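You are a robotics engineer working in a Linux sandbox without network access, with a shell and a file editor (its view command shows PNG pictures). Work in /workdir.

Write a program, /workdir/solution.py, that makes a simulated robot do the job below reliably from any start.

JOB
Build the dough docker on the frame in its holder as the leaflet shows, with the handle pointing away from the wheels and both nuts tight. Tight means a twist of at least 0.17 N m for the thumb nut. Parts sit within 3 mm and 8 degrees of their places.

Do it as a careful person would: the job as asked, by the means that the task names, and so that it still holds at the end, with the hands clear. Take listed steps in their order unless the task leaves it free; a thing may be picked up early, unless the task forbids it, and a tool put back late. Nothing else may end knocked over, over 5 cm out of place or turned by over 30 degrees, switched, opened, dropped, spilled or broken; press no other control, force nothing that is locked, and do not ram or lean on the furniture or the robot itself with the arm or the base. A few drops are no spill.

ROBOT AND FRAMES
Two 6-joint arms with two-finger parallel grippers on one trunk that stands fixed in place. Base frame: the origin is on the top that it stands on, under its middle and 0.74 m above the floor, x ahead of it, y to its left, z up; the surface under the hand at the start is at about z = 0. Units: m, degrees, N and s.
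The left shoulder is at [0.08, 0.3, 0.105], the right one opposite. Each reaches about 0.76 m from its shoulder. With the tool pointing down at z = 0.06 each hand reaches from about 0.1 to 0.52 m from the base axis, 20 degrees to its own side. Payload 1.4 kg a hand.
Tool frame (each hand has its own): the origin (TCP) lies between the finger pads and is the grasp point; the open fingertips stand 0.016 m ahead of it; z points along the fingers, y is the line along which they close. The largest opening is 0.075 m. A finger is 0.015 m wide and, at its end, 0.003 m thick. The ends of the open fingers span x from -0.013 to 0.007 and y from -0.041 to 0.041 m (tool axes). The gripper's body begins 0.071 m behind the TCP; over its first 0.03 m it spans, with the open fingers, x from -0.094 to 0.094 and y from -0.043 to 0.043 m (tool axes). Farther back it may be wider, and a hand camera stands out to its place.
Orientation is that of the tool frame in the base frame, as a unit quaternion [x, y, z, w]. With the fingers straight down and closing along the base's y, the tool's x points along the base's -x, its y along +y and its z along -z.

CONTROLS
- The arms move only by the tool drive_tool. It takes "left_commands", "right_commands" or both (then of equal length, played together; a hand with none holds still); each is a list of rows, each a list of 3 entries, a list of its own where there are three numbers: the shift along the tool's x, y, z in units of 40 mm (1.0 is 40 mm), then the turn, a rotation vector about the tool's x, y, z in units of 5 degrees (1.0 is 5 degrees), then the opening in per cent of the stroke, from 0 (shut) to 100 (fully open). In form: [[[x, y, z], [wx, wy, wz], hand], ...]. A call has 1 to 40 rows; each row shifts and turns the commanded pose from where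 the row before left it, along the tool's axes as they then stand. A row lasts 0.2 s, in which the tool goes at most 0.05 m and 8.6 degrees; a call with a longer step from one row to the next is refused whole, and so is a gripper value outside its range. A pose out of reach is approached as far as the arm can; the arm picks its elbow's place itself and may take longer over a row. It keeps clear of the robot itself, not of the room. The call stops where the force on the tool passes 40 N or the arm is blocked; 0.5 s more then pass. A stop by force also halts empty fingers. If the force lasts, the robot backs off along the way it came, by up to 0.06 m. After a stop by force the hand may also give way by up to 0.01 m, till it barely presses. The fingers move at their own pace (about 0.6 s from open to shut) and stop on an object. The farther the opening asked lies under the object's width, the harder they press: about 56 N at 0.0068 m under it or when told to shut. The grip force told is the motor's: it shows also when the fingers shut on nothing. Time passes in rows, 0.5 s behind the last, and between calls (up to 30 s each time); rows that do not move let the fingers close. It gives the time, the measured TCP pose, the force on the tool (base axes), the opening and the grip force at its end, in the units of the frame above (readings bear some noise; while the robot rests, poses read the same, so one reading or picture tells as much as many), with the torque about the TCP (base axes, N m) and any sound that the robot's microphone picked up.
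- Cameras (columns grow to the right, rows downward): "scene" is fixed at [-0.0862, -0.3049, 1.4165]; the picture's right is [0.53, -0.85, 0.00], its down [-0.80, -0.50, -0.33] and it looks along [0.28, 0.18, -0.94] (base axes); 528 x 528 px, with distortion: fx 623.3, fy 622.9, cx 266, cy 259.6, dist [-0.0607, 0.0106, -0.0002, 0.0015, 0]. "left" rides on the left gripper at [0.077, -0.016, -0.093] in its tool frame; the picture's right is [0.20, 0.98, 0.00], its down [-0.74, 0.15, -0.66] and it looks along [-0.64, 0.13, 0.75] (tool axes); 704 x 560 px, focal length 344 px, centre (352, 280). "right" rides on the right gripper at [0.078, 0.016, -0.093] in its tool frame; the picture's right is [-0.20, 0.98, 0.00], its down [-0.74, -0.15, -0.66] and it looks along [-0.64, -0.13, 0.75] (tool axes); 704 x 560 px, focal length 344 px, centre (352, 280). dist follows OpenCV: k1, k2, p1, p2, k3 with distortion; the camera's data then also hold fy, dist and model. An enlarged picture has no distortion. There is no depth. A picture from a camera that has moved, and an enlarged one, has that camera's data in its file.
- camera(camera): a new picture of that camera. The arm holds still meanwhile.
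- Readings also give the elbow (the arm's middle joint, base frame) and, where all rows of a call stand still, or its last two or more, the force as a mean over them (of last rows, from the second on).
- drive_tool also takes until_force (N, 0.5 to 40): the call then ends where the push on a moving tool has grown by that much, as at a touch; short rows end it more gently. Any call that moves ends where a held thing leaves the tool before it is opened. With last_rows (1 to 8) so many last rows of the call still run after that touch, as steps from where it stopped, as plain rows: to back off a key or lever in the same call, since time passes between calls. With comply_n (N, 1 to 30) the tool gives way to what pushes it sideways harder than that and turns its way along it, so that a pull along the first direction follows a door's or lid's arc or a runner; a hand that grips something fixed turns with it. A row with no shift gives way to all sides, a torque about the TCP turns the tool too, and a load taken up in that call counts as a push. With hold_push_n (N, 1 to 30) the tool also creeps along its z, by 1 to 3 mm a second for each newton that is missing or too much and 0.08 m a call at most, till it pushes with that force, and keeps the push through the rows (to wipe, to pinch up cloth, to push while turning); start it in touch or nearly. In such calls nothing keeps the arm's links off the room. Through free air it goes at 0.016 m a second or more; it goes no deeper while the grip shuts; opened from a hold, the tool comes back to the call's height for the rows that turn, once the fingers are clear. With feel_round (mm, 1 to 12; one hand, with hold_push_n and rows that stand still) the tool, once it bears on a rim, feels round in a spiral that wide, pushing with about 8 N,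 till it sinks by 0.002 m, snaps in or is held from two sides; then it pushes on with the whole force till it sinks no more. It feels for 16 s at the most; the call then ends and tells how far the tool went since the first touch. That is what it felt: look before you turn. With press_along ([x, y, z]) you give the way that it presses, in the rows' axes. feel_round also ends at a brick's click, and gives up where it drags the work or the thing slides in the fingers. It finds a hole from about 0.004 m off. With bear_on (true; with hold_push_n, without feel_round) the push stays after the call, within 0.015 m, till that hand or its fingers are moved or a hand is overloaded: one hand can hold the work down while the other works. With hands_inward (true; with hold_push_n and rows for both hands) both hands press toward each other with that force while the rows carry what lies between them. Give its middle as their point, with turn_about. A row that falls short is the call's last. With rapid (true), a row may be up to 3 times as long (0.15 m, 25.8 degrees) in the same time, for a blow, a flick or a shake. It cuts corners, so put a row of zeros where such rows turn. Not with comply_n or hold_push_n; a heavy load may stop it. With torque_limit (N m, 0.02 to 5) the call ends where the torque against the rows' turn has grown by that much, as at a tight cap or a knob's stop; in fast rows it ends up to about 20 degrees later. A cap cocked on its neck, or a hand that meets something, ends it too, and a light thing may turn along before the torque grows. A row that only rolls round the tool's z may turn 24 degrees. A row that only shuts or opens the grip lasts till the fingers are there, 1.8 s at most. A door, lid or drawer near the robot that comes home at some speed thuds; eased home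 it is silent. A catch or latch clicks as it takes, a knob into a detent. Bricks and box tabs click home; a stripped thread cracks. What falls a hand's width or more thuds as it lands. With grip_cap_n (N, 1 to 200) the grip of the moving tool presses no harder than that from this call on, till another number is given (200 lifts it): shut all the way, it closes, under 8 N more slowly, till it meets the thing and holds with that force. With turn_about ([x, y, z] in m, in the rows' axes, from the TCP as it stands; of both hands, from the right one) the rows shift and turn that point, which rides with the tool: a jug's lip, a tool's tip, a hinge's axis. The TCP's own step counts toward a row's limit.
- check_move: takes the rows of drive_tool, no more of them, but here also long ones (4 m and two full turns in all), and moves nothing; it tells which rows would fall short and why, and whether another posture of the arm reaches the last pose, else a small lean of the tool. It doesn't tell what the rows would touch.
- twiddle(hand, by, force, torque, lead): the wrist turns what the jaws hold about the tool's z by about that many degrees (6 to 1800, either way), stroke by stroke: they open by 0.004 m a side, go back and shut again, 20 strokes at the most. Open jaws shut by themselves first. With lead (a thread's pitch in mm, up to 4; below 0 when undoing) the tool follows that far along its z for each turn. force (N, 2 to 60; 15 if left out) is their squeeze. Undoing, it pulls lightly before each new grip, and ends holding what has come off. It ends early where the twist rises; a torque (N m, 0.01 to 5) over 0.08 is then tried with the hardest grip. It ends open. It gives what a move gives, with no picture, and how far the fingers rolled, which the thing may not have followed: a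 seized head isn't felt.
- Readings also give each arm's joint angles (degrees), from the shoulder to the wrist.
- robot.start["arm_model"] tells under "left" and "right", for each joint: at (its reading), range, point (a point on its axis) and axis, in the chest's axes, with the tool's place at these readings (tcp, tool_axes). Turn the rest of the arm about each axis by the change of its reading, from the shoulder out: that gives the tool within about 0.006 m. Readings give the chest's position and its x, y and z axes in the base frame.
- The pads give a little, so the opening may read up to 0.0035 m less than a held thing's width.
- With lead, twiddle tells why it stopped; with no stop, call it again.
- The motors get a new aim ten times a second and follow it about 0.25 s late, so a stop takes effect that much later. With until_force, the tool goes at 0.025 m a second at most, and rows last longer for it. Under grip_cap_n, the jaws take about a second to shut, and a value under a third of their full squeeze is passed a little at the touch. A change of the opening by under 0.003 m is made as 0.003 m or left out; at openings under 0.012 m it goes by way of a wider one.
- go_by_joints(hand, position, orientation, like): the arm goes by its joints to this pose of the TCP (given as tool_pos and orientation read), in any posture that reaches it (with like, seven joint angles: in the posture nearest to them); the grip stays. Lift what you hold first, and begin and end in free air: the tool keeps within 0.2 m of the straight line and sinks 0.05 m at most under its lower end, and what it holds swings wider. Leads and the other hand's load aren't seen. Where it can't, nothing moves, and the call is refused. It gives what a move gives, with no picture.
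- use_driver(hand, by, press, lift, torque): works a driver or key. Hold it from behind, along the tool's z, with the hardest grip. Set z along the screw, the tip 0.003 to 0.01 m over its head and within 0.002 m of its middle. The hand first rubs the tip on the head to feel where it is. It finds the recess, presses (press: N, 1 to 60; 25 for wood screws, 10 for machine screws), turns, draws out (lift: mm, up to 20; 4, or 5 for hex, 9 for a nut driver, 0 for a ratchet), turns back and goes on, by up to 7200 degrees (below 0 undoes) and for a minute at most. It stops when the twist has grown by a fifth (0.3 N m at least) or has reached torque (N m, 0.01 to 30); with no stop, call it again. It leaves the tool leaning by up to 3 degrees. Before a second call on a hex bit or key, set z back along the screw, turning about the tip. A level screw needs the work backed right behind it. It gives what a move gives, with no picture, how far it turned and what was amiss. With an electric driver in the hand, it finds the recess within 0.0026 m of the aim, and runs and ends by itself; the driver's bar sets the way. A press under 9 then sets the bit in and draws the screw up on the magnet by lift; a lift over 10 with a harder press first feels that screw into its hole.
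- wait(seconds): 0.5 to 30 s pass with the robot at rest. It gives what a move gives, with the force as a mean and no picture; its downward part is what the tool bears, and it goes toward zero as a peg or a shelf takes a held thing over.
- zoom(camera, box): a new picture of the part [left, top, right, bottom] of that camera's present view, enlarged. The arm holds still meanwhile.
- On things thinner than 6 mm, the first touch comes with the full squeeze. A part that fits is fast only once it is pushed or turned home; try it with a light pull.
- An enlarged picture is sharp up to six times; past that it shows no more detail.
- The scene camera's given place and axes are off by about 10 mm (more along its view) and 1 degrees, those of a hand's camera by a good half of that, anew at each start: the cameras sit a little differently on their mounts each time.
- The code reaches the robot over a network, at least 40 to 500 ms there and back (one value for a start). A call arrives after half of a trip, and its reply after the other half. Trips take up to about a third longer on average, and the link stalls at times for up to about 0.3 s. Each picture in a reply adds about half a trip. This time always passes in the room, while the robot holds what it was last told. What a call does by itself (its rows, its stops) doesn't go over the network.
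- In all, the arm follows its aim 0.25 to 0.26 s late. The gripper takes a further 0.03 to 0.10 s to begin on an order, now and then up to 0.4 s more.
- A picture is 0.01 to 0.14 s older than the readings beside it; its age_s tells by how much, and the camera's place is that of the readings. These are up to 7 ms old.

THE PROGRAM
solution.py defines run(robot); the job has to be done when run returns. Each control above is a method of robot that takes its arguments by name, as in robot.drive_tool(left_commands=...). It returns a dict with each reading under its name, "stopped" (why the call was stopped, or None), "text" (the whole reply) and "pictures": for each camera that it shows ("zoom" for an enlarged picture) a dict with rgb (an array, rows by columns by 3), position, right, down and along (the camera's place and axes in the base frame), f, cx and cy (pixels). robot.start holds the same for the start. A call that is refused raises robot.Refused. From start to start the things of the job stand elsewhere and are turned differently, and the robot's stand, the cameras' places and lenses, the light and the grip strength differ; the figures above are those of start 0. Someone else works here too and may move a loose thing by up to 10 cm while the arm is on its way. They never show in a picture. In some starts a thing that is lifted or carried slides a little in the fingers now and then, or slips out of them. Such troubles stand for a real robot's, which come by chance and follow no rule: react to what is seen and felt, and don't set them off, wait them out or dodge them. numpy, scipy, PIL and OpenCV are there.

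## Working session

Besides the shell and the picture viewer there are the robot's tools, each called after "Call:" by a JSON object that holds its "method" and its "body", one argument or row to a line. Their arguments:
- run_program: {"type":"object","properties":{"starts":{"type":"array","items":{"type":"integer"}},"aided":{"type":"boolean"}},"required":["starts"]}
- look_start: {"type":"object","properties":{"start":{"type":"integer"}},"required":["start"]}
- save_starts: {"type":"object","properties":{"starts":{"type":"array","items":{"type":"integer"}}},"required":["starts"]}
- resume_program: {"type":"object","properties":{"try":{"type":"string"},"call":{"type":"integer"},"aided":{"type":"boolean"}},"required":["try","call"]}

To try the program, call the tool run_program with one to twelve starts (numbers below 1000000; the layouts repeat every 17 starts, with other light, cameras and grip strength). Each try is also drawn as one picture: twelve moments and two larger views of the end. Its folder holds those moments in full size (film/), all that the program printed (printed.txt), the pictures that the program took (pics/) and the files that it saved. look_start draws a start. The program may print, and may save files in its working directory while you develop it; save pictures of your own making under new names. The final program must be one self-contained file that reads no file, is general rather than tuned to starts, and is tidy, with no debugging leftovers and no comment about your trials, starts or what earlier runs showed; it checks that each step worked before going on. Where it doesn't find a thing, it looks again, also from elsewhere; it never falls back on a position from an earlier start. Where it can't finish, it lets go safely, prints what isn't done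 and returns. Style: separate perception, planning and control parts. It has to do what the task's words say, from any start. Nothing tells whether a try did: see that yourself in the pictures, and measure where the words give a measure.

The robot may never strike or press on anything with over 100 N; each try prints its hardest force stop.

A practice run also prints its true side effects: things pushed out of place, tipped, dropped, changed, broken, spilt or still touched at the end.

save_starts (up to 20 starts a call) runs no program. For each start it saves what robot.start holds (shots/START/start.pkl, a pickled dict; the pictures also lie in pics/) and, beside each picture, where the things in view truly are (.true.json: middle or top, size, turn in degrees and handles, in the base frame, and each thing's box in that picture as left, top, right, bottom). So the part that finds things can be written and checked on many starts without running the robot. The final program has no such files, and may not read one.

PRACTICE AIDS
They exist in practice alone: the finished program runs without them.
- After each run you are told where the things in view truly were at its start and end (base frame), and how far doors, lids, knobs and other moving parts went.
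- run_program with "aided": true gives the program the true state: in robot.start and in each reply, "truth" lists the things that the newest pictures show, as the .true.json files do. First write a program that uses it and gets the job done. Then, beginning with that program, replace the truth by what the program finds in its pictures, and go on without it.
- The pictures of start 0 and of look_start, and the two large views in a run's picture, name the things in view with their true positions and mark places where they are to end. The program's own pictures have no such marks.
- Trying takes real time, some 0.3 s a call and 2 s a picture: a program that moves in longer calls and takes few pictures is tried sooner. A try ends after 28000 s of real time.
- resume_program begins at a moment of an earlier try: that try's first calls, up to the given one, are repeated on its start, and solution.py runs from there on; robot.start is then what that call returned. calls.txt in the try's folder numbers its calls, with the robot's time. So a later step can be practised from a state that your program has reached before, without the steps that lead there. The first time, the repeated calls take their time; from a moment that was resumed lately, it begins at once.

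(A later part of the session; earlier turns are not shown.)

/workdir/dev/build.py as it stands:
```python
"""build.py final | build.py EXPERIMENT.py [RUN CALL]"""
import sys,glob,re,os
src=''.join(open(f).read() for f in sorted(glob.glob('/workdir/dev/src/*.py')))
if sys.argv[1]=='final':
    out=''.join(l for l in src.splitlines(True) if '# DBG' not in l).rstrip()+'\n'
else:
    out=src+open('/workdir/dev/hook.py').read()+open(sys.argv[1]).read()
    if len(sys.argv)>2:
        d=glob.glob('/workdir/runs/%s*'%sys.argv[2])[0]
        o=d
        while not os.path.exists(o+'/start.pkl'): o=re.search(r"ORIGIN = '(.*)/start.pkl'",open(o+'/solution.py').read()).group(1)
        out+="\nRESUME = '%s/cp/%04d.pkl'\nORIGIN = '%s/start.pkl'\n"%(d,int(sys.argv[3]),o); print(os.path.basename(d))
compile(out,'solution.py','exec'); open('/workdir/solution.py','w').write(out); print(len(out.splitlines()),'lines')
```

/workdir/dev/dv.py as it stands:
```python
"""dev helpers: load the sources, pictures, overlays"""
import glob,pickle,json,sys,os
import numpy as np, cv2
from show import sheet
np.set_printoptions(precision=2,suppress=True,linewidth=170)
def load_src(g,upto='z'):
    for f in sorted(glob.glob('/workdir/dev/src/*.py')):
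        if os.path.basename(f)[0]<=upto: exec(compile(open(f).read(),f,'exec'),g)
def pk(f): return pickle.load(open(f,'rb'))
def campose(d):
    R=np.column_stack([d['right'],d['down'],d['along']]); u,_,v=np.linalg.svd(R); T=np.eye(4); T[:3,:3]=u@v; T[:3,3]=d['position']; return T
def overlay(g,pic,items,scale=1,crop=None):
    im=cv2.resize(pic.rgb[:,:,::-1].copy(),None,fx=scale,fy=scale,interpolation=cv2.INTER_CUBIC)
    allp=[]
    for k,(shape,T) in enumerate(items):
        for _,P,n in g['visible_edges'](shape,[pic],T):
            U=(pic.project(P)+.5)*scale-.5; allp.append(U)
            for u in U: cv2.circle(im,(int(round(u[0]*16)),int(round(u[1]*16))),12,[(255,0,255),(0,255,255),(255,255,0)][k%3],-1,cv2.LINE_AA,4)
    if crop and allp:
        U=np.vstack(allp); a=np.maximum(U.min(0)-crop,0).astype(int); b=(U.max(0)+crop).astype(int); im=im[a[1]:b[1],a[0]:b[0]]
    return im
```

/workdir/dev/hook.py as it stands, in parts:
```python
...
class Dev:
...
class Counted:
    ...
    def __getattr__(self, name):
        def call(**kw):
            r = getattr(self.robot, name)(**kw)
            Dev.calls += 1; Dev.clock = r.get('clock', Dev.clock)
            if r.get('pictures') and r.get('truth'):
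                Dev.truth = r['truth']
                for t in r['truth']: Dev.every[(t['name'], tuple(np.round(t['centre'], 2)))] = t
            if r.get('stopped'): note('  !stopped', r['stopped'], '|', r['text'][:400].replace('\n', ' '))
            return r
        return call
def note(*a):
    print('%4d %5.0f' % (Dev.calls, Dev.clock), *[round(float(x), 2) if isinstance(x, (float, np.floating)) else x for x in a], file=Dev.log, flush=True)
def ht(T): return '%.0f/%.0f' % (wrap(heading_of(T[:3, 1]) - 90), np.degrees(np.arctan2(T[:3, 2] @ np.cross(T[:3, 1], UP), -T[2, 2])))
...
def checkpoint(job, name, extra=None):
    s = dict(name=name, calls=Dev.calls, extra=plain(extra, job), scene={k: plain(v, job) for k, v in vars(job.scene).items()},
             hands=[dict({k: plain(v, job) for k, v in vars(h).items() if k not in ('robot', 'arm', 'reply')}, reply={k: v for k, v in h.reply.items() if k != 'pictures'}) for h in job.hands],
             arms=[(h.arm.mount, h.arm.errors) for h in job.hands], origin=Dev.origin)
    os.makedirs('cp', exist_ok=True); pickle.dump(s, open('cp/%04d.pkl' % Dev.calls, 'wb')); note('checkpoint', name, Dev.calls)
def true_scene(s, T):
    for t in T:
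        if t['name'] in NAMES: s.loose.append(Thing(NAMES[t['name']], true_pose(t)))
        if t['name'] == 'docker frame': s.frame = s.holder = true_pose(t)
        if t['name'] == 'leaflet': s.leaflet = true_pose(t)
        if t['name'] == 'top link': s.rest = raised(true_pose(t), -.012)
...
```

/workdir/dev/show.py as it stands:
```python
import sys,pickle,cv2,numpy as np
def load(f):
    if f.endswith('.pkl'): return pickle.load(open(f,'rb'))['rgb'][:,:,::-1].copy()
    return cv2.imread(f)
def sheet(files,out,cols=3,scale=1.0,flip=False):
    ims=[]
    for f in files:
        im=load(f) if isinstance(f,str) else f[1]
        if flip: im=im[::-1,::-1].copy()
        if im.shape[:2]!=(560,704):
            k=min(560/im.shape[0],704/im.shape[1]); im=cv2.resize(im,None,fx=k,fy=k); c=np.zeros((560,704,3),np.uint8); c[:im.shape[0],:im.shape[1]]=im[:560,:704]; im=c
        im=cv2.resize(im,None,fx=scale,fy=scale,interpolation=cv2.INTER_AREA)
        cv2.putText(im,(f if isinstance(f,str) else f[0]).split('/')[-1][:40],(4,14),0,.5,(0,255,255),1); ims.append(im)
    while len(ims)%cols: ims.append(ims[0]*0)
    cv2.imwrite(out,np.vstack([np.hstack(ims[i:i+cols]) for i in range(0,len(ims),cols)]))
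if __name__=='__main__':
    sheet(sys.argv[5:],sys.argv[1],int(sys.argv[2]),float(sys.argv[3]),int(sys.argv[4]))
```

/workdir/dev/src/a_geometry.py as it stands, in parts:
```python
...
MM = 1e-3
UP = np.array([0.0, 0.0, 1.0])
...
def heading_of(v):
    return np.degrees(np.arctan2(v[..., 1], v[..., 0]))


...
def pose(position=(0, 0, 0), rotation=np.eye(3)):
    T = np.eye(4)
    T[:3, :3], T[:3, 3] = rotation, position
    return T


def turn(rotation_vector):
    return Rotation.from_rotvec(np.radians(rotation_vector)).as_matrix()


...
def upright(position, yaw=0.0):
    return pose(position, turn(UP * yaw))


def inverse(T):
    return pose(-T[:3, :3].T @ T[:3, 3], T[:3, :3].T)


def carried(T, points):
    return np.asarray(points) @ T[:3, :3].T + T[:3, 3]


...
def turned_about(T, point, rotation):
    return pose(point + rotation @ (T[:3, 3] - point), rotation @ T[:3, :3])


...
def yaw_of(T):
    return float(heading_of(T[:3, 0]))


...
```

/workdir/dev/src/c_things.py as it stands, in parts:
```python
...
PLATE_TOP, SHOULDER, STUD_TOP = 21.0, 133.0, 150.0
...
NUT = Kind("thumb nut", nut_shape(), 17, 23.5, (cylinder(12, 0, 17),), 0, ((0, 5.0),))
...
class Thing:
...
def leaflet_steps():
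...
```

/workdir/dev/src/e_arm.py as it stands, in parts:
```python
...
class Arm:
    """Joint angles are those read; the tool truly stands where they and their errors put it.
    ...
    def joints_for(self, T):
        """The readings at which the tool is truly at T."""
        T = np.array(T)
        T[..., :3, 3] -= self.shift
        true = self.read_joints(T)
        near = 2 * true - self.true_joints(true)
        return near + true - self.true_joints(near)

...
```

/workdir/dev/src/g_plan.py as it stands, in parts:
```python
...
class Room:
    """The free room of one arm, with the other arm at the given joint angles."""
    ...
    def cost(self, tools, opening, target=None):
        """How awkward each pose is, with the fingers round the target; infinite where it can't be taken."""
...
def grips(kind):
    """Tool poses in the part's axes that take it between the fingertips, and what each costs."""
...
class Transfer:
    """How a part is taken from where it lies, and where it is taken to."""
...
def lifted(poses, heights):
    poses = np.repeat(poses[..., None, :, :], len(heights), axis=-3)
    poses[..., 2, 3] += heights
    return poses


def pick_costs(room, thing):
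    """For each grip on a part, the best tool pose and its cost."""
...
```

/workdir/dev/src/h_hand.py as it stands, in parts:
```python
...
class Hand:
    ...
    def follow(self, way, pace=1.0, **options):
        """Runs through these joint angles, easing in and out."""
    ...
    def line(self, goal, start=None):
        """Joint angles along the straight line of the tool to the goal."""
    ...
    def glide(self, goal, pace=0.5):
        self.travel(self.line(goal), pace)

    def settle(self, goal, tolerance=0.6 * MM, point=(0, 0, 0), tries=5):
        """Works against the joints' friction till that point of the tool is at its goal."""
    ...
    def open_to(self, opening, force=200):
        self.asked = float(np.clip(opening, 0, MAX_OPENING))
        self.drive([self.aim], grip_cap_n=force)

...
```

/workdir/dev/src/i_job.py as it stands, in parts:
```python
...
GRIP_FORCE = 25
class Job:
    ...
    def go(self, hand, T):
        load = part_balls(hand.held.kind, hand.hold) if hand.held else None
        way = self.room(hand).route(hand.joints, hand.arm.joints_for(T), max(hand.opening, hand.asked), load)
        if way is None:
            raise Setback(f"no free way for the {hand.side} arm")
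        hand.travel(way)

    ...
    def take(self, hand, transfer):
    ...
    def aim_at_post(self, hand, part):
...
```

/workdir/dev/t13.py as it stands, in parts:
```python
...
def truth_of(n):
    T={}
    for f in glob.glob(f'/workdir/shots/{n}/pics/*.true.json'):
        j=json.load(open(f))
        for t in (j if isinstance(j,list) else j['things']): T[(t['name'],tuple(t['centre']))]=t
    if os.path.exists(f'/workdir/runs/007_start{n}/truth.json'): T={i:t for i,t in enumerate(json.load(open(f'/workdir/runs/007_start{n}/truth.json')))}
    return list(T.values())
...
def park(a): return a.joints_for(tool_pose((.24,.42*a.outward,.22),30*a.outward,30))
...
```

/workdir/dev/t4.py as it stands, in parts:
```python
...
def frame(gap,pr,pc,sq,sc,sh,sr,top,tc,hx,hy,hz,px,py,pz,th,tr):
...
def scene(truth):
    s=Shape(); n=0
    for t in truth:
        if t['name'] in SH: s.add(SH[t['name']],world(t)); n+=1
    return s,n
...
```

```bash
cd /workdir/runs/014_start0; cut -c1-220 log.txt | sed 's/\[0\.[0-9][0-9]* *0\.[0-9 .]*\] est/est/'
```

```text
 195     0 PLAN wheel on the round post, 48 mm up left [0.45 0.13] -6/35 -30/35 0.1 True
 197   213 sight wheel 0.65 360 [ 1.6   1.17 -0.29] 0.24 est-true [ 1.61  1.15 -0.29] yaw 0.5 true tilt 0 est 0.2
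 203   219 at pick [2.07 0.42 0.31] [1.8, -2.0, 0.6]
 204   220 gripped 34.6 22.1
 206   222 held 0.7 354 [ 0.76  1.07 -0.84] [-0.17  0.11 -0.63] est-true [ 0.36 -0.92 -0.48] yaw -0.1 true tilt 1 est 1.0
 206   222 checkpoint held 206
 208   225 held 0.64 354 [-0.14 -0.03  0.02] [ 0.05  0.12 -0.08] est-true [ 0.51  0.3  -0.33] yaw -0.4 true tilt 0 est 0.2
 208   225 frame 0.69 385 [-0.6   0.13 -0.81] [-0.   -0.01 -0.22] est-true [ 0.95  0.45 -0.31] yaw -0.1 true tilt 0 est 0.0
 215   230 held 0.6 354 [-0.04 -0.03  0.01] [-0.01 -0.07  0.09] est-true [1.6  1.86 0.17] yaw -0.2 true tilt 1 est 0.5
 215   230 frame 0.65 416 [ 0.77  1.02 -0.71] [-0.09 -0.02  0.03] est-true [ 2.24  1.33 -0.21] yaw 0.1 true tilt 0 est 0.1
 222   236 held 0.6 343 [ 0.05  0.02 -0.01] [ 0.01 -0.09 -0.04] est-true [ 1.79  0.89 -0.34] yaw 0.2 true tilt 0 est 0.4
 222   236 frame 0.67 372 [ 0.61  0.92 -0.46] [-0.11  0.01  0.13] est-true [2.06 1.26 0.04] yaw 0.2 true tilt 0 est 0.1
 223   238 down 127.0 None [0.54 0.2  1.41] 34.4 [0.6, -1.7, 1.4]
 224   239 down 117.0 None [ 0.2   0.78 -1.19] 34.4 [8.2, -6.0, 2.9]
 225   241 down 82.0 None [0.51 0.33 1.05] 34.4 [1.5, -1.0, 0.5]
 226   242 down 70.5 None [-0.06 -0.19  2.86] 34.4 [0.9, -0.5, 0.7]
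 227   242 held 0.53 344 [-0.2  -0.    0.04] [-0.    0.07  0.18] est-true [ 1.12  0.53 -0.48] yaw 0.3 true tilt 0 est 0.3
 227   242 frame 0.56 339 [ 0.16 -0.1  -0.14] [-0.19  0.02  0.19] est-true [1.54 0.25 0.36] yaw 0.3 true tilt 0 est 0.2
 228   243 released []
 230   245 ended est-true [1.51 0.33 0.  ] yaw 0.1 true tilt 0 est 0.0
 230   245 checkpoint ready 230
 230   245 PLAN spacer ring on the round post, 62 mm up left [0.3  0.24] -7/30 -30/30 0.0 True
 232   249 sight spacer ring 0.89 206 [0.31 0.11 0.27] 0.35 est-true [0.3  0.08 0.27] yaw -0.0 true tilt 0 est 0.4
 238   254 at pick [1.17 0.33 1.1 ] [1.5, -1.2, 0.1]
 239   256 gripped 21.6 20.6
 241   257 held 0.77 201 [ 0.57  1.08 -0.76] [0.52 0.05 0.  ] est-true [ 0.51 -0.26  0.48] yaw -0.0 true tilt 0 est 0.7
 241   257 checkpoint held 241
 243   261 held 0.74 203 [ 0.28  0.07 -0.17] [ 0.12 -0.03 -0.  ] est-true [ 1.29  0.63 -0.92] yaw -0.0 true tilt 1 est 0.5
 243   261 frame 0.65 406 [-0.41 -0.03 -0.79] [ 0.17 -0.04 -0.2 ] est-true [ 1.29  0.27 -0.29] yaw -0.1 true tilt 0 est 0.2
 250   266 held 0.74 203 [ 0.07  0.03 -0.04] [-0.01  0.05  0.  ] est-true [ 1.31  1.11 -0.39] yaw 0.0 true tilt 0 est 0.1
 250   266 frame 0.66 438 [ 0.02  0.56 -0.78] [-0.09  0.06 -0.08] est-true [ 1.49  0.94 -0.28] yaw -0.0 true tilt 0 est 0.1
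 257   272 held 0.71 202 [ 0.29  0.01 -0.11] [-0.05 -0.2  -0.  ] est-true [ 2.21  0.68 -0.54] yaw 0.0 true tilt 0 est 0.3
 257   272 frame 0.65 455 [ 0.31  0.33 -0.57] [-0.08  0.02 -0.09] est-true [ 1.79  0.67 -0.07] yaw -0.0 true tilt 0 est 0.1
 258   274 down 127.0 None [0.7  0.12 3.22] 21.6 [3.1, -2.6, 3.1]
 259   275 down 117.0 None [1.08 0.38 0.05] 21.6 [0.9, -0.7, 1.8]
 260   277 down 84.5 None [0.86 0.56 1.02] 21.6 [5.9, -4.9, 1.8]
 261   277 held 0.55 202 [ 0.63  0.08 -0.3 ] [-0.24 -0.   -0.  ] est-true [ 2.56  0.15 -0.86] yaw -0.0 true tilt 0 est 0.1
 261   277 frame 0.6 371 [ 0.46 -0.06 -0.85] [ 0.14 -0.27 -0.13] est-true [ 2.13  0.03 -0.35] yaw -0.1 true tilt 0 est 0.3
 262   278 released []
 264   280 ended est-true [1.51 0.33 0.  ] yaw -0.0 true tilt 0 est 0.0
 264   280 checkpoint ready 264
 264   280 PLAN wheel on the round post, 72 mm up right [ 0.52 -0.14] 22/35 50/35 0.1 True
 267   287 sight wheel 0.71 368 [ 0.43  2.52 -2.43] 0.59 est-true [ 0.44  2.59 -2.43] yaw 0.1 true tilt 0 est 0.6
 273   293 at pick [-0.92 -0.69 -1.25] [-5.6, -0.5, -2.0]
 274   295 gripped 34.8 21.0
 276   296 held 0.69 347 [0.59 1.29 0.3 ] [-1.12  0.23  0.6 ] est-true [ 1.29  1.45 -1.91] yaw 0.6 true tilt 1 est 1.4
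 276   296 checkpoint held 276
 278   299 held 0.69 343 [-0.16  0.08  0.08] [ 0.   -0.11  0.1 ] est-true [-0.06  1.38 -1.22] yaw 0.5 true tilt 1 est 1.1
 278   299 frame 0.56 279 [-1.16  1.98 -1.64] est-true [ 0.57  2.39 -1.14] yaw 0.3 true tilt 0 est 0.2
 285   305 held 0.73 337 [-0.68  0.13 -0.72] [0.13 1.18 5.37] est-true [-0.36  1.9   0.08] yaw 0.6 true tilt 1 est 0.6
 285   305 frame 0.63 301 [-1.42  1.94 -0.79] [ 0.04 -0.02 -0.03] est-true [ 0.17  2.26 -0.29] yaw 0.1 true tilt 0 est 0.0
 289   309 held 0.73 337 [-0.1  -0.    0.02] [-0.01 -0.01 -0.03] est-true [-0.64  2.18 -0.58] yaw -0.0 true tilt 0 est 0.1
 289   309 frame 0.67 252 [-1.45  1.92 -0.77] [-0.02 -0.09  0.03] est-true [ 0.09  2.17 -0.27] yaw 0.1 true tilt 0 est 0.1
 290   310 down 127.0 None [ 0.68 -0.35  1.8 ] 34.2 [-3.7, -3.3, -2.7]
 291   311 down 117.0 None [ 0.13  0.36 -1.  ] 34.2 [2.0, 1.9, 2.4]
 292   313 down 100.96 None [ 0.01  0.61 -0.98] 34.2 [2.5, 1.8, 1.0]
 293   313 held 0.61 336 [ 0.09 -0.01 -0.01] [-0.03 -0.1  -0.06] est-true [-0.38  3.04 -0.47] yaw -0.2 true tilt 1 est 0.4
 293   313 frame 0.64 314 [-1.68  2.42 -0.84] [ 0.09  0.11 -0.02] est-true [-0.06  2.85 -0.34] yaw 0.1 true tilt 0 est 0.1
 294   314 released []
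 296   316 ended est-true [1.51 0.33 0.  ] yaw 0.1 true tilt 0 est 0.0
 296   316 checkpoint ready 296
 296   316 PLAN spacer ring on the round post, 86 mm up left [0.37 0.23] -12/30 -30/30 0.0 True
 299   323 sight spacer ring 0.88 206 [-0.03 -0.51  0.01] 0.39 est-true [-0.03 -0.54  0.01] yaw -0.0 true tilt 0 est 0.4
 304   328 at pick [-0.02  0.18 -0.12] [-2.7, 1.0, -1.3]
 305   329 gripped 21.6 21.5
 307   331 held 0.79 192 [ 0.76  0.71 -0.77] [ 0.06 -0.06  0.  ] est-true [0.62 0.19 0.09] yaw 0.0 true tilt 0 est 0.4
 307   331 checkpoint held 307
 309   334 held 0.71 191 [ 0.03 -0.   -0.11] [ 0.08 -0.26 -0.  ] est-true [ 1.29  0.36 -0.43] yaw -0.0 true tilt 1 est 1.1
 309   334 frame 0.66 372 [ 0.09  0.23 -0.95] [ 0.06 -0.   -0.07] est-true [ 1.7   0.56 -0.45] yaw 0.0 true tilt 0 est 0.1
 316   340 held 0.7 190 [ 0.08 -0.01 -0.01] [-0.12 -0.05 -0.  ] est-true [ 2.7   1.39 -0.91] yaw 0.0 true tilt 0 est 0.2
 316   340 frame 0.65 418 [ 0.98  1.18 -0.77] [-0.13  0.02  0.07] est-true [ 2.41  1.53 -0.27] yaw 0.2 true tilt 0 est 0.1
 323   346 held 0.61 192 [ 0.05  0.04 -0.04] [-0.01  0.11 -0.  ] est-true [ 1.17  0.38 -0.26] yaw -0.0 true tilt 0 est 0.4
 323   346 frame 0.65 421 [-0.11 -0.01 -0.4 ] [-0.04 -0.01 -0.07] est-true [1.41 0.31 0.1 ] yaw 0.0 true tilt 0 est 0.0
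 324   347 down 127.0 None [1.07 0.35 0.64] 21.6 [7.8, -6.0, 4.4]
 325   349 down 117.0 None [1.02 0.24 0.01] 21.6 [2.7, -1.8, 0.9]
 326   350 down 108.5 None [ 0.73 -0.18 -0.77] 21.6 [8.3, -6.0, 3.9]
 327   350 held 0.47 194 [ 1.07  0.21 -0.46] [ 0.2  -0.33 -0.  ] est-true [ 2.56 -0.39  0.08] yaw 0.0 true tilt 0 est 0.1
 327   350 frame 0.66 446 [ 0.25 -0.46 -0.33] [-0.1  -0.02 -0.38] est-true [ 1.71 -0.15  0.17] yaw -0.3 true tilt 0 est 0.1
 328   351 released []
 330   353 ended est-true [1.51 0.33 1.  ] yaw -0.0 true tilt 0 est 0.0
 330   353 checkpoint ready 330
 330   353 PLAN wheel on the round post, 96 mm up right [0.23 0.19] 111/35 40/35 0.4 True
 333   362 sight wheel 0.66 367 [-4.14  4.51  4.12] 0.96 est-true [-4.06  4.42  4.12] yaw 0.1 true tilt 0 est 1.0
 338   367 at pick [-0.47 -0.08 -0.09] [-0.5, -2.7, -0.9]
 339   369 gripped 34.0 20.6
 341   370 held 0.64 343 [ 0.33  1.84 -0.6 ] [ 0.2  -0.85  1.77] est-true [-1.41  2.68  3.62] yaw -0.2 true tilt 0 est 0.8
 341   370 checkpoint held 341
 343   374 held 0.73 343 [-0.11  0.02  0.04] [-0.05 -0.08 -0.11] est-true [ 1.44  0.27 -1.1 ] yaw -0.6 true tilt 0 est 0.5
 343   374 frame 0.66 274 [ 0.12 -0.45 -1.  ] [-0.18 -0.26 -0.5 ] est-true [ 1.51 -0.36 -0.5 ] yaw -0.4 true tilt 0 est 0.3
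 350   380 held 0.72 343 [ 0.04  0.01 -0.02] [0.06 0.04 0.09] est-true [ 1.2   0.5  -0.21] yaw -0.3 true tilt 0 est 0.2
 350   380 frame 0.65 279 [-0.37  0.34 -0.52] [-0.09 -0.2  -0.58] est-true [ 1.1   0.49 -0.02] yaw -0.5 true tilt 0 est 0.2
 357   385 held 0.71 343 [ 0.06 -0.02 -0.02] [-0.02 -0.03 -0.03] est-true [0.11 1.81 0.09] yaw 0.1 true tilt 0 est 0.3
 357   385 frame 0.64 231 [-1.54  1.71 -0.48] [-0.22 -0.2  -0.49] est-true [-0.2   1.86  0.02] yaw -0.4 true tilt 0 est 0.3
 358   387 down 127.0 None [0.58 0.09 2.18] 34.0 [2.7, 2.0, 3.1]
 359   388 down 118.5 None [0.11 0.36 2.2 ] 34.0 [3.1, 2.6, 2.6]
 360   388 held 0.67 343 [-0.03 -0.01  0.02] [-0.03 -0.01 -0.07] est-true [-0.2   2.78 -0.5 ] yaw 0.5 true tilt 1 est 0.5
 360   388 frame 0.57 313 [-1.91  2.09 -0.75] [ 0.23 -0.09 -0.58] est-true [-0.15  2.34 -0.25] yaw -0.5 true tilt 0 est 0.3
 361   389 released []
 363   391 ended est-true [1.51 0.33 1.  ] yaw 1.1 true tilt 0 est 0.0
 363   391 checkpoint ready 363
 363   391 PLAN sleeve on the square post, 0 mm up right [ 0.59 -0.41] -11/40 50/40 0.4 True
 365   396 sight sleeve 0.74 254 [ 1.39 -3.84 -1.31] 1.27 est-true [ 1.45 -3.37 -0.81] yaw 0.0 true tilt 0 est 1.3
 371   401 at pick [ 0.47 -1.11 -0.19] [9.7, -1.8, 0.2]
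 372   403 gripped 21.8 21.1
 374   404 held 0.49 140 [-0.98 -1.27  0.4 ] [ 0.83  9.2  -0.  ] est-true [ 3.98 -1.72 -0.09] yaw -0.0 true tilt 1 est 10.1
 374   404 checkpoint held 374
 376   408 held 0.51 193 [ 0.58 -0.07 -2.02] [ 0.01  0.89 -0.  ] est-true [ 2.42  5.08 -1.32] yaw -0.0 true tilt 9 est 1.1
 376   408 frame 0.55 258 [-1.32  1.92 -0.36] [ 0.05  0.   -0.04] est-true [0.27 2.26 0.14] yaw 0.0 true tilt 0 est 0.1
 380   411 held 0.5 193 [ 0.38 -0.    0.  ] [-0.   -0.06  0.  ] est-true [ 3.17  5.08 -2.25] yaw -0.0 true tilt 11 est 0.2
 380   411 frame 0.57 280 [-1.58  2.19 -0.93] [-0.08 -0.1  -0.23] est-true [-0.1   2.43 -0.43] yaw -0.1 true tilt 0 est 0.1
 387   417 held 0.48 193 [ 0.68 -0.12  0.02] [-0.13 -0.16 -0.  ] est-true [ 3.87  5.53 -1.53] yaw 0.0 true tilt 10 est 0.2
 387   417 frame 0.61 213 [ 0.68  3.92 -2.74] [-1.16 -0.97  0.96] est-true [ 1.2   3.37 -2.22] yaw 1.1 true tilt 0 est 1.5
 388   418 down 127.0 None [0.98 0.16 4.18] 21.8 [-3.8, -2.2, -1.5]
 389   418 held 0.5 194 [ 0.11 -0.02  0.01] [ 0.05 -0.17  0.  ] est-true [ 4.24  4.18 -2.79] yaw 0.0 true tilt 9 est 0.9
 389   418 frame 0.58 240 [ 0.92  0.67 -1.16] [-0.39  0.38 -0.39] est-true [ 1.11  1.34 -0.66] yaw -0.3 true tilt 1 est 0.5
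 390   420 released []
 392   421 ended est-true [1.59 0.33 0.5 ] yaw -0.0 true tilt 0 est 0.0
 392   421 checkpoint ready 392
 392   421 PLAN handle on the square post, 43 mm up right [ 0.41 -0.19] -82/30 90/30 6.5 True
 394   428 sight handle 0.73 246 [ 0.38 -2.5   0.59] 1.92 est-true [-0.05 -2.24 -0.82] yaw 0.7 true tilt 0 est 1.9
 400   434 at pick [ 1.23 -0.84  0.29] [1.6, 0.8, 1.0]
 401   436 gripped 25.6 21.6
 403   437 held 0.61 220 [ 2.2  -0.98 -0.41] [0.08 1.97 0.56] est-true [-0.23  0.08 -0.89] yaw 1.2 true tilt 1 est 2.2
 403   437 checkpoint held 403
 405   443 held 0.61 255 [0.03 0.16 0.1 ] [ 0.38 -0.04 -0.11] est-true [ 8.59  8.51 31.03] yaw 0.8 true tilt 7 est 13.3
 405   443 frame 0.25 153 [ 1.76  0.32 -2.62] [-0.62 -0.48 -1.5 ] est-true [ 2.75  0.22 -2.12] yaw -1.4 true tilt 0 est 0.8
 412   449 held 0.61 255 [ 0.43 -0.28  0.12] [-0.53 -0.04  0.06] est-true [-1.56  1.36 -0.72] yaw 0.5 true tilt 1 est 0.4
 412   449 frame 0.44 9 [ 1.91 -0.04  0.03] [-0.08  0.01 -0.57] est-true [3.39 0.3  0.53] yaw -0.5 true tilt 0 est 0.1
 419   455 held 0.6 255 [-0.19  0.04 -0.03] [-0.04  0.05  0.  ] est-true [ 1.04 -0.13 -1.54] yaw 0.6 true tilt 1 est 0.3
 419   455 frame 0.59 25 [-2.32  0.18 -0.04] [ 0.41 -0.04  0.33] est-true [-0.4   0.48  0.46] yaw 0.4 true tilt 0 est 0.4
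 420   455 held 0.59 255 [0.   0.09 0.01] [ 0.22  0.01 -0.03] est-true [ 1.06 -0.14 -1.53] yaw 0.5 true tilt 1 est 0.4
 420   455 frame 0.62 25 [-2.28  0.17 -0.05] [ 0.4  -0.04  0.17] est-true [-0.37  0.47  0.45] yaw 0.2 true tilt 0 est 0.4
 421   456 released []
 423   458 ended est-true [  1.67   2.33 -55.  ] yaw 0.1 true tilt 7 est 0.0
 423   458 checkpoint ready 423
 423   458 PLAN sleeve on the square post, 69 mm up right [ 0.37 -0.41] -18/30 40/30 0.0 True
 425   462 sight sleeve 0.78 208 [ 1.29 -4.27  1.91] 1.44 est-true [ 1.29 -3.73  2.4 ] yaw 0.0 true tilt 0 est 1.4
 431   468 at pick [ 0.47 -0.15  1.69] [-0.9, 0.2, -0.5]
 432   470 gripped 0.0 42.6
 434   472 held 0.09 143 [-1.26 -5.75  0.06] [ 2.35  4.92 -0.  ] est-true [-3.38 26.11 36.35] yaw -0.0 true tilt 0 est 5.6
 434   472 checkpoint held 434
 436   475 held 0.15 83 [ 4.01 -2.98  4.16] [ 0.17 -3.53 -0.02] est-true [ -1.14 -63.29 218.12] yaw 0.0 true tilt 0 est 14.1
 436   475 frame 0.21 142 [ 0.1  0.8 -0.4] [-0.96  0.86  0.39] est-true [0.79 1.9  0.11] yaw 0.5 true tilt 0 est 1.3
 443   483 held 0.23 158 [ 0.51  0.27 -4.15] [ 4.5  -0.98 -0.02] est-true [  2.06   2.42 129.35] yaw 0.0 true tilt 0 est 6.0
 443   483 frame 0.39 250 [-0.8   1.49 -1.41] [-0.17 -0.29  0.36] est-true [ 0.6   1.56 -0.91] yaw 0.4 true tilt 0 est 0.3
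 450   489 held 0.18 167 [ 2.    4.24 -2.64] [7.52 5.92 0.01] est-true [  2.59   6.4  112.8 ] yaw -0.0 true tilt 0 est 9.6
 450   489 frame 0.46 237 [-0.85 -0.82 -0.79] [ 0.44  0.32 -0.48] est-true [ 1.09 -0.2  -0.28] yaw -0.4 true tilt 0 est 0.5
 451   492 down 127.0 None [8.11 4.6  0.21] 0.0 [2.1, 2.7, 2.3]
 452   493 down 125.04 None [9.04 5.15 0.5 ] 0.0 [1.7, 1.1, 2.2]
 453   493 held 0.21 163 [-2.1   7.51 -2.41] [ 3.76 -2.65 -0.  ] est-true [  2.71   8.95 102.4 ] yaw 0.0 true tilt 0 est 5.3
 453   493 frame 0.37 193 [-0.49  1.47 -2.49] [ 0.5  -0.65 -0.69] est-true [ 1.5   1.22 -1.98] yaw -0.6 true tilt 0 est 0.8
 454   494 released []
 456   496 ended est-true [ 0.59  0.33 69.5 ] yaw -0.0 true tilt 0 est 0.0
 456   496 checkpoint ready 456
 456   496 PLAN top link on both studs, 112 mm up left [ 0.34 -0.22] -90/45 -90/45 2.7 True
 459   505 sight top link 0.8 287 [-0.34 -4.46  3.24] 0.66 est-true [-0.32 -4.42  3.24] yaw -0.1 true tilt 0 est 0.7
 465   510 at pick [-0.68  0.53 -2.85] [1.6, -3.2, 0.3]
 466   512 gripped 27.2 22.1
 468   513 held 0.43 237 [-1.96  0.05 -0.55] [ 0.35 -0.52  0.54] est-true [ 0.38 -4.13  4.24] yaw 1.4 true tilt 1 est 0.3
 468   513 checkpoint held 468
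 470   517 held 0.56 220 [ 0.17 -0.57 -0.02] [-0.55 -0.01 -1.19] est-true [-0.62 -3.07  0.55] yaw -0.2 true tilt 0 est 0.2
 470   517 frame 0.59 200 [-2.05 -2.6  -0.01] est-true [-0.37 -2.25  0.49] yaw 0.2 true tilt 0 est 0.1
 477   523 held 0.56 223 [-0.05  0.03  0.01] [-0.24 -0.03  0.11] est-true [ 1.11 -1.47 -0.2 ] yaw 0.2 true tilt 0 est 0.0
 477   523 frame 0.59 125 [-0.75 -1.46 -0.26] est-true [ 1.01 -0.87  0.24] yaw 0.3 true tilt 0 est 0.4
 484   529 held 0.55 225 [-0.32  0.11 -0.11] [0.58 0.08 0.38] est-true [ 1.   -1.48  0.96] yaw 0.6 true tilt 1 est 0.7
 484   529 frame 0.39 90 [-0.66 -3.06 -0.85] [ 0.22  1.54 -0.17] est-true [ 1.08 -1.35 -0.33] yaw -0.1 true tilt 0 est 1.6
 485   530 down 134.5 None [-0.35  1.41  2.35] 27.2 [4.6, -1.5, 1.8]
 486   530 held 0.59 222 [ 0.11 -0.07  0.06] [-0.06 -0.15 -0.22] est-true [-0.19 -2.73  0.16] yaw -0.2 true tilt 1 est 1.0
 486   530 frame 0.27 99 [-1.69 -5.75  0.35] [ 0.18  0.86 -0.43] est-true [ 0.02 -4.65  0.86] yaw -0.4 true tilt 0 est 0.9
 487   532 released []
 489   533 ended est-true [1.55 0.33 1.  ] yaw 0.1 true tilt 2 est 0.0
 489   533 checkpoint ready 489
```

```bash
cd /workdir/runs/014_start0/dbg; python ../../../dev/show.py /tmp/s.png 4 0.55 1 0365_sight.jpg 0374_held.jpg 0376_aim.jpg 0387_aim.jpg 0394_sight.jpg 0403_held.jpg 0405_aim.jpg 0419_aim.jpg 0423_end.jpg 0425_sight.jpg 0434_held.jpg 0459_sight.jpg 0468_held.jpg 0470_aim.jpg 0484_aim.jpg 0489_end.jpg
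```

```text
(no output)
```

View /tmp/s.png

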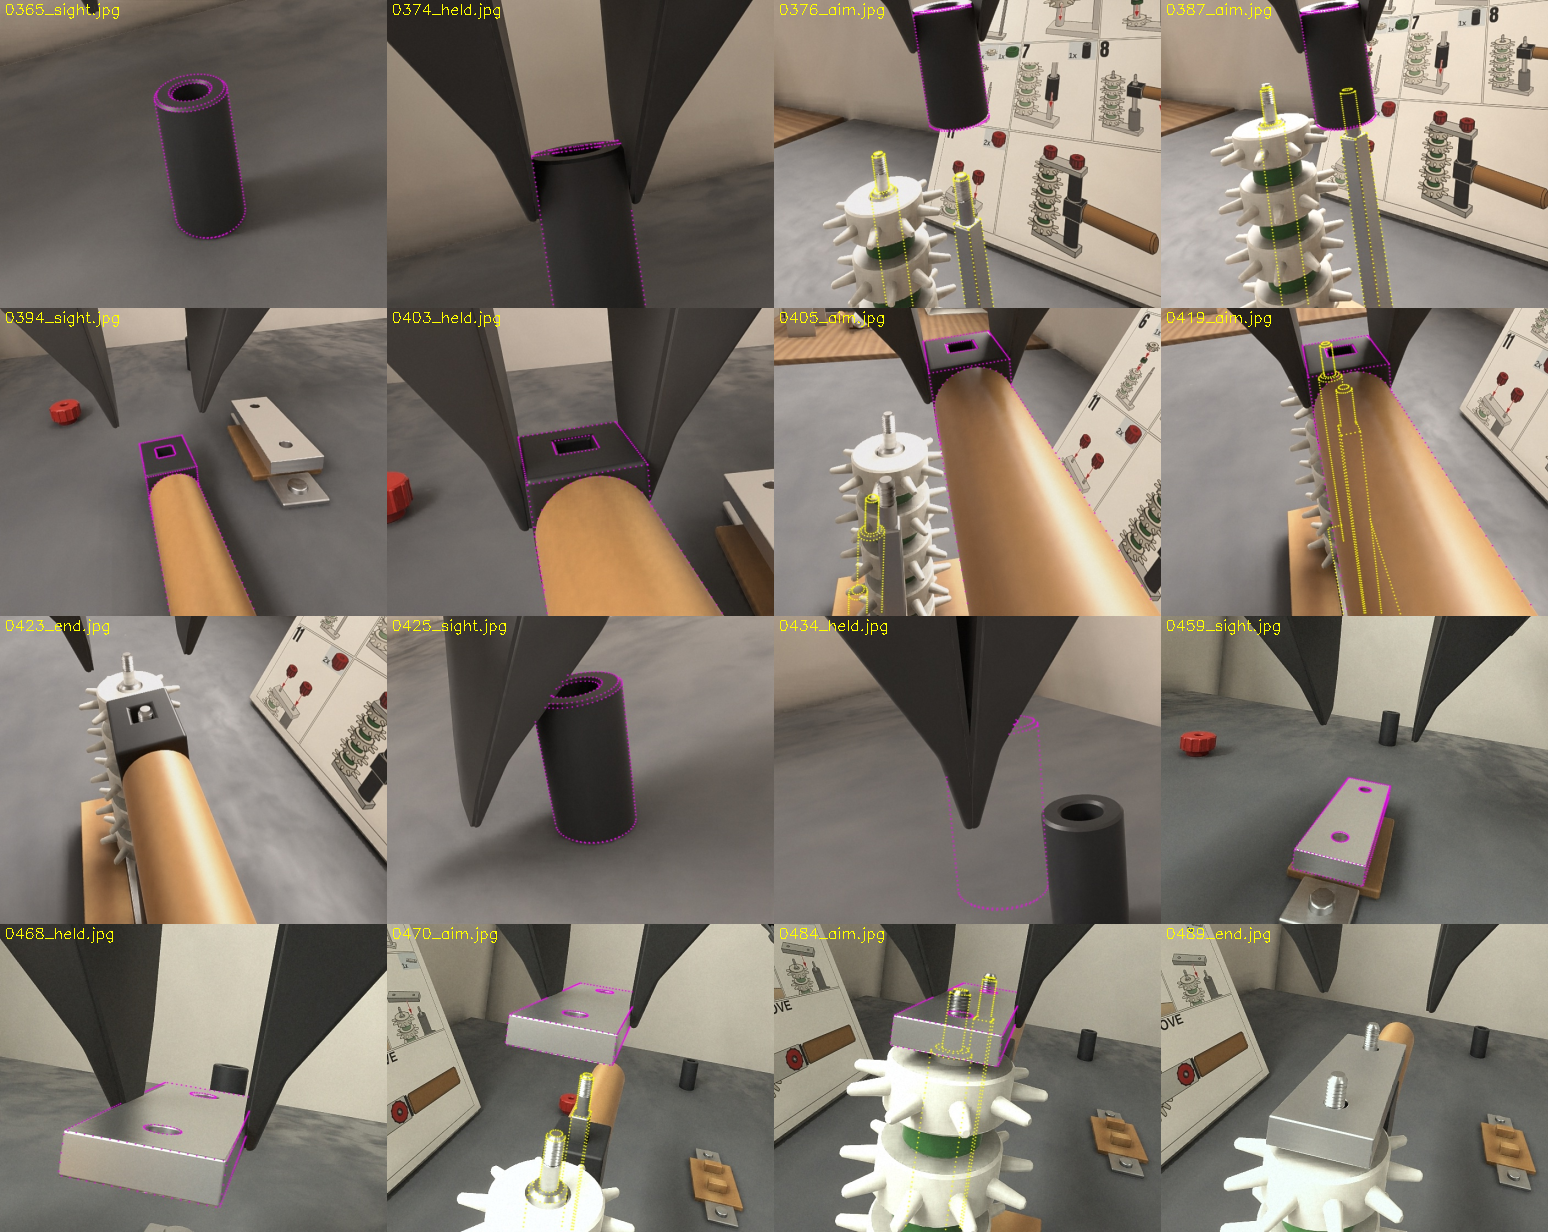

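```bash
cd /workdir/dev; export OMP_NUM_THREADS=1; python - <<'EOF'
p='hook.py'; s=open(p).read()
s=s.replace("if r.get('pictures') and r.get('truth'):","if r.get('truth'):")
s=s.replace("""            return r
        return call""","""            for l in r.get('text', '').splitlines():
                if not l.startswith(('clock', 'left_', 'right_', 'chest', 'left joints allow', 'right joints allow')) and name not in ('zoom', 'camera', 'check_move'): note('  >', l[:250])
            return r
        return call
def tru(*names):
    return ' | '.join('%s %s y%.0f t%s' % (t['name'].split()[-1], (np.array(t['centre']) * 1e3).round().astype(int), t['yaw'], t.get('tilt')) for t in Dev.truth if t['name'].split()[-1] in names and abs(t['centre'][2]) > .03)""")
open(p,'w').write(s)
EOF
cat > t19.py <<'EOF'
from t13 import *
for n in (0,2,3,12,15,11):
    st=pk(f'/workdir/shots/{n}/start.pkl'); arms=[Arm(h,st) for h in ('left','right')]; s=true_scene(truth_of(n)); s.loose=[]
    if s.frame is None: continue
    steps=leaflet_steps(); s.mounted=[Thing(x.kind,s.frame@x.seat) for x in steps]
    print('layout',n,s.frame[:2,3],yaw_of(s.frame))
    for k in (-2,-1):
      nut=s.mounted[k]
      for a,b in (arms,arms[::-1]):
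        room=Room(a,s,b,park(b)); P,C=grips(NUT); H=np.arange(-180,180,5.)
        tools=np.array([upright(nut.pose[:3,3],h) for h in H])[None]@P[:,None]
        c=np.maximum(room.cost(tools,31,nut),room.cost(lifted(tools,[.01])[...,0,:,:],31,nut)); out=''
        for t,row in zip(range(-50,61,5),c):
            ok=H[row<7]
            if t in(30,35,40,45,50,55,60) and len(ok): out+=' %d:[%d..%d]%d'%(t,ok.min(),ok.max(),len(ok)*5)
        print('  ',k,a.side,out)
EOF
python t19.py
```

```text
layout 0 [ 0.45 -0.01] -89.99999999999999
   -2 left  30:[-85..10]100 35:[-90..20]115 40:[-95..25]125 45:[-100..25]130 50:[-100..30]135 55:[-100..30]135 60:[-105..30]140
   -2 right  30:[10..70]65 35:[-5..85]95 40:[-15..90]110 45:[-20..100]125 50:[-25..100]130 55:[-25..105]135 60:[-25..105]135
   -1 left  30:[-55..-25]35 35:[-80..-5]80 40:[-90..5]100 45:[-95..15]115 50:[-100..20]125 55:[-100..20]125 60:[-105..25]135
   -1 right  30:[-20..85]110 35:[-25..90]120 40:[-30..95]130 45:[-30..100]135 50:[-30..100]135 55:[-35..100]140 60:[-35..100]140
layout 2 [ 0.4  -0.06] -89.99999999999999
   -2 left  30:[-95..5]105 35:[-100..10]115 40:[-105..15]125 45:[-110..20]135 50:[-110..20]135 55:[-110..20]135 60:[-110..25]140
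   -2 right  30:[-25..100]130 35:[-25..105]135 40:[-30..105]140 45:[-30..105]140 50:[-30..105]140 55:[-30..110]145 60:[-30..110]145
   -1 left  30:[-65..-35]35 35:[-85..-10]80 40:[-95..0]100 45:[-105..5]115 50:[-105..10]120 55:[-110..15]130 60:[-115..15]135
   -1 right  30:[-35..100]140 35:[-35..100]140 40:[-40..100]145 45:[-40..105]150 50:[-40..105]150 55:[-40..105]150 60:[-40..100]145
layout 3 [ 0.45 -0.06] -89.99999999999999
   -2 left  30:[-55..-25]35 35:[-80..0]85 40:[-90..10]105 45:[-95..15]115 50:[-100..20]125 55:[-105..20]130 60:[-105..25]135
   -2 right  30:[-15..85]105 35:[-25..90]120 40:[-25..95]125 45:[-30..100]135 50:[-30..100]135 55:[-35..100]140 60:[-35..100]140
   -1 left  40:[-75..-15]65 45:[-85..-5]85 50:[-95..5]105 55:[-100..10]115 60:[-100..15]120
   -1 right  30:[-30..90]125 35:[-35..90]130 40:[-35..95]135 45:[-40..95]140 50:[-40..95]140 55:[-40..100]145 60:[-40..100]145
layout 12 [0.45 0.04] -89.99999999999999
   -2 left  30:[-90..25]120 35:[-90..30]125 40:[-95..35]135 45:[-95..35]135 50:[-100..35]140 55:[-100..35]140 60:[-100..40]145
   -2 right  35:[20..65]50 40:[5..80]80 45:[-5..90]100 50:[-10..95]110 55:[-15..100]120 60:[-15..105]125
   -1 left  30:[-80..10]95 35:[-90..20]115 40:[-95..25]125 45:[-100..25]130 50:[-100..30]135 55:[-105..30]140 60:[-105..30]140
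   -1 right  30:[5..70]70 35:[-10..85]100 40:[-15..95]115 45:[-20..100]125 50:[-25..100]130 55:[-25..105]135 60:[-25..105]135
layout 15 [0.45 0.09] -89.99999999999999
   -2 left  30:[-90..35]130 35:[-90..40]135 40:[-95..40]140 45:[-95..45]145 50:[-95..45]145 55:[-95..45]145 60:[-95..45]145
   -2 right  40:[40..55]20 45:[15..80]70 50:[5..90]90 55:[0..95]100 60:[-5..100]110
   -1 left  30:[-90..25]120 35:[-90..30]125 40:[-95..35]135 45:[-95..35]135 50:[-100..35]140 55:[-100..35]140 60:[-100..40]145
   -1 right  35:[20..65]50 40:[5..80]80 45:[-5..90]100 50:[-10..95]110 55:[-15..100]120 60:[-15..105]125
layout 11 [ 0.47 -0.04] -45.00000000000001
   -2 left  30:[-65..-15]55 35:[-85..5]95 40:[-90..10]105 45:[-95..15]115 50:[-100..20]125 55:[-105..25]135 60:[-105..25]135
   -2 right  30:[-15..85]105 35:[-20..90]115 40:[-25..95]125 45:[-30..100]135 50:[-30..100]135 55:[-30..100]135 60:[-30..105]140
   -1 left  40:[-65..-15]55 45:[-80..-5]80 50:[-85..5]95 55:[-90..10]105 60:[-95..15]115
   -1 right  30:[-15..70]90 35:[-25..80]110 40:[-30..90]125 45:[-30..90]125 50:[-35..95]135 55:[-35..95]135 60:[-40..95]140
```

```bash
cd /workdir/dev; cat > x4.py <<'EOF'
def experiment(job, state):
    step = leaflet_steps()[-2]; hand = job.hands[1]; job.park(job.hands[0])
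    nut = min([t for t in job.scene.loose if t.kind is NUT], key=lambda t: t.pose[0, 3])
    k = list(range(-50, 61, 5)).index(45); grip = grips(NUT)[0][k]
    picks, costs = pick_costs(job.room(hand), nut); note(costs[k], ht(picks[k]))
    job.take(hand, Transfer(hand.arm, nut, grip, picks[k], None, True, 0))
    frame = job.scene.frame
    def tool_at(height, heading):
        T = upright(carried(frame, (step.x * MM, 0, height * MM)), 0) @ inverse(hand.hold)
        return turned_about(T, carried(frame, (step.x * MM, 0, 0)), turn(UP * (heading - (heading_of(T[:3, 1]) - 90))))
    job.go(hand, tool_at(STUD_TOP + 15, 85))
    frame = job.aim_at_post(hand, hand.tool @ hand.hold)
    hand.glide(tool_at(STUD_TOP + 4, 85), .3); hand.settle(tool_at(STUD_TOP + 4, 85), point=hand.hold[:3, 3])
    frame = job.aim_at_post(hand, hand.tool @ hand.hold)
    hand.settle(tool_at(STUD_TOP + 3, 85), point=hand.hold[:3, 3])
    job.scene.frame = frame
    checkpoint(job, 'over')
    for h in (150, 148, 146, 144):
        hand.follow(hand.line(tool_at(h, 85)), .2)
        note(h, (hand.tool - tool_at(h, 85))[:3, 3] / MM, hand.reply['right_wrist_force'], tru('nut', 'link', 'frame'))
    job.aim_at_post(hand, hand.tool @ hand.hold)
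    z = ((hand.tool @ hand.hold)[2, 3] - frame[2, 3]) / MM; note('z', z)
    for stroke in range(5):
        hand.follow([hand.arm.joints_for(tool_at(z - 2, a)) for a in np.linspace(85, -15, 21)][1:], .8)
        note('turned', (hand.tool - tool_at(z - 2, -15))[:3, 3] / MM, ht(hand.tool), hand.reply['right_wrist_force'], hand.reply['right_wrist_torque'], tru('nut', 'link', 'frame'))
        job.aim_at_post(hand, hand.tool @ hand.hold)
        hand.open_to(34)
        note('opened', tru('nut', 'link', 'frame'))
        hand.follow([hand.arm.joints_for(tool_at(z, a)) for a in np.linspace(-15, 85, 21)], 1)
        hand.open_to(0, GRIP_FORCE)
        note('shut', hand.opening, (hand.tool - tool_at(z, 85))[:3, 3] / MM, tru('nut', 'link', 'frame'))
EOF
python build.py x4.py 014 489
```

```text
014_start0
1544 lines
```

Call:
{"method": "resume_program", "body": {
  "try": "014_start0",
  "call": 489,
  "aided": true
}}

```text
start 0: the program ran to its end; ended at 631 s after 56 calls; force stops 0; side effects: none; picture: runs/015_start0/film.png
truly, at the start (base frame, m): docker wheel middle [0.524, -0.135, 0.007], turned 58.0 degrees; spacer ring middle [0.41, 0.391, 0.005], turned -180.0 degrees; docker wheel middle [0.266, 0.417, 0.007], turned 150.0 degrees; spacer ring middle [0.305, 0.243, 0.005], turned 13.0 degrees; docker wheel middle [0.233, 0.193, 0.007], turned 3.0 degrees; spacer ring middle [0.366, 0.233, 0.005], turned -22.0 degrees; docker wheel middle [0.312, 0.147, 0.007], turned -101.0 degrees; spacer ring middle [0.312, 0.311, 0.005], turned 64.0 degrees; docker wheel middle [0.445, 0.131, 0.007], turned -150.0 degrees; long sleeve middle [0.366, -0.412, 0.021], turned -48.0 degrees; long sleeve middle [0.593, -0.406, 0.021], turned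 -81.0 degrees; docker handle middle [0.405, -0.136, 0.013], turned 98.0 degrees; top link middle [0.345, -0.22, 0.016], turned -90.0 degrees; thumb nut middle [0.501, -0.296, 0.009], turned 165.0 degrees; thumb nut middle [0.287, -0.088, 0.009], turned 102.0 degrees; docker frame middle [0.45, -0.01, 0.081], turned -90.0 degrees
truly, at the end (base frame, m): docker wheel middle [0.449, 0.017, 0.099], turned 78.0 degrees; spacer ring middle [0.449, 0.017, 0.064], turned 127.0 degrees; docker wheel middle [0.45, 0.017, 0.052], turned 69.0 degrees; spacer ring middle [0.449, 0.017, 0.087], turned -17.0 degrees; docker wheel middle [0.449, 0.017, 0.123], turned -137.0 degrees; spacer ring middle [0.449, 0.017, 0.111], turned -65.0 degrees; docker wheel middle [0.45, 0.017, 0.028], turned -102.0 degrees; spacer ring middle [0.45, 0.016, 0.04], turned 31.0 degrees; docker wheel middle [0.449, 0.017, 0.076], turned 179.0 degrees; long sleeve middle [0.354, -0.446, 0.021], turned -47.0 degrees; long sleeve middle [0.45, -0.036, 0.042], turned -13.0 degrees; docker handle middle [0.45, -0.091, 0.075], turned -90.0 degrees; top link middle [0.367, -0.002, 0.004], turned -129.0 degrees; thumb nut middle [0.501, -0.296, 0.009], turned 165.0 degrees; thumb nut middle [0.558, -0.256, 0.009], turned 12.0 degrees; docker frame middle [0.45, -0.01, 0.081], turned -90.0 degrees
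```

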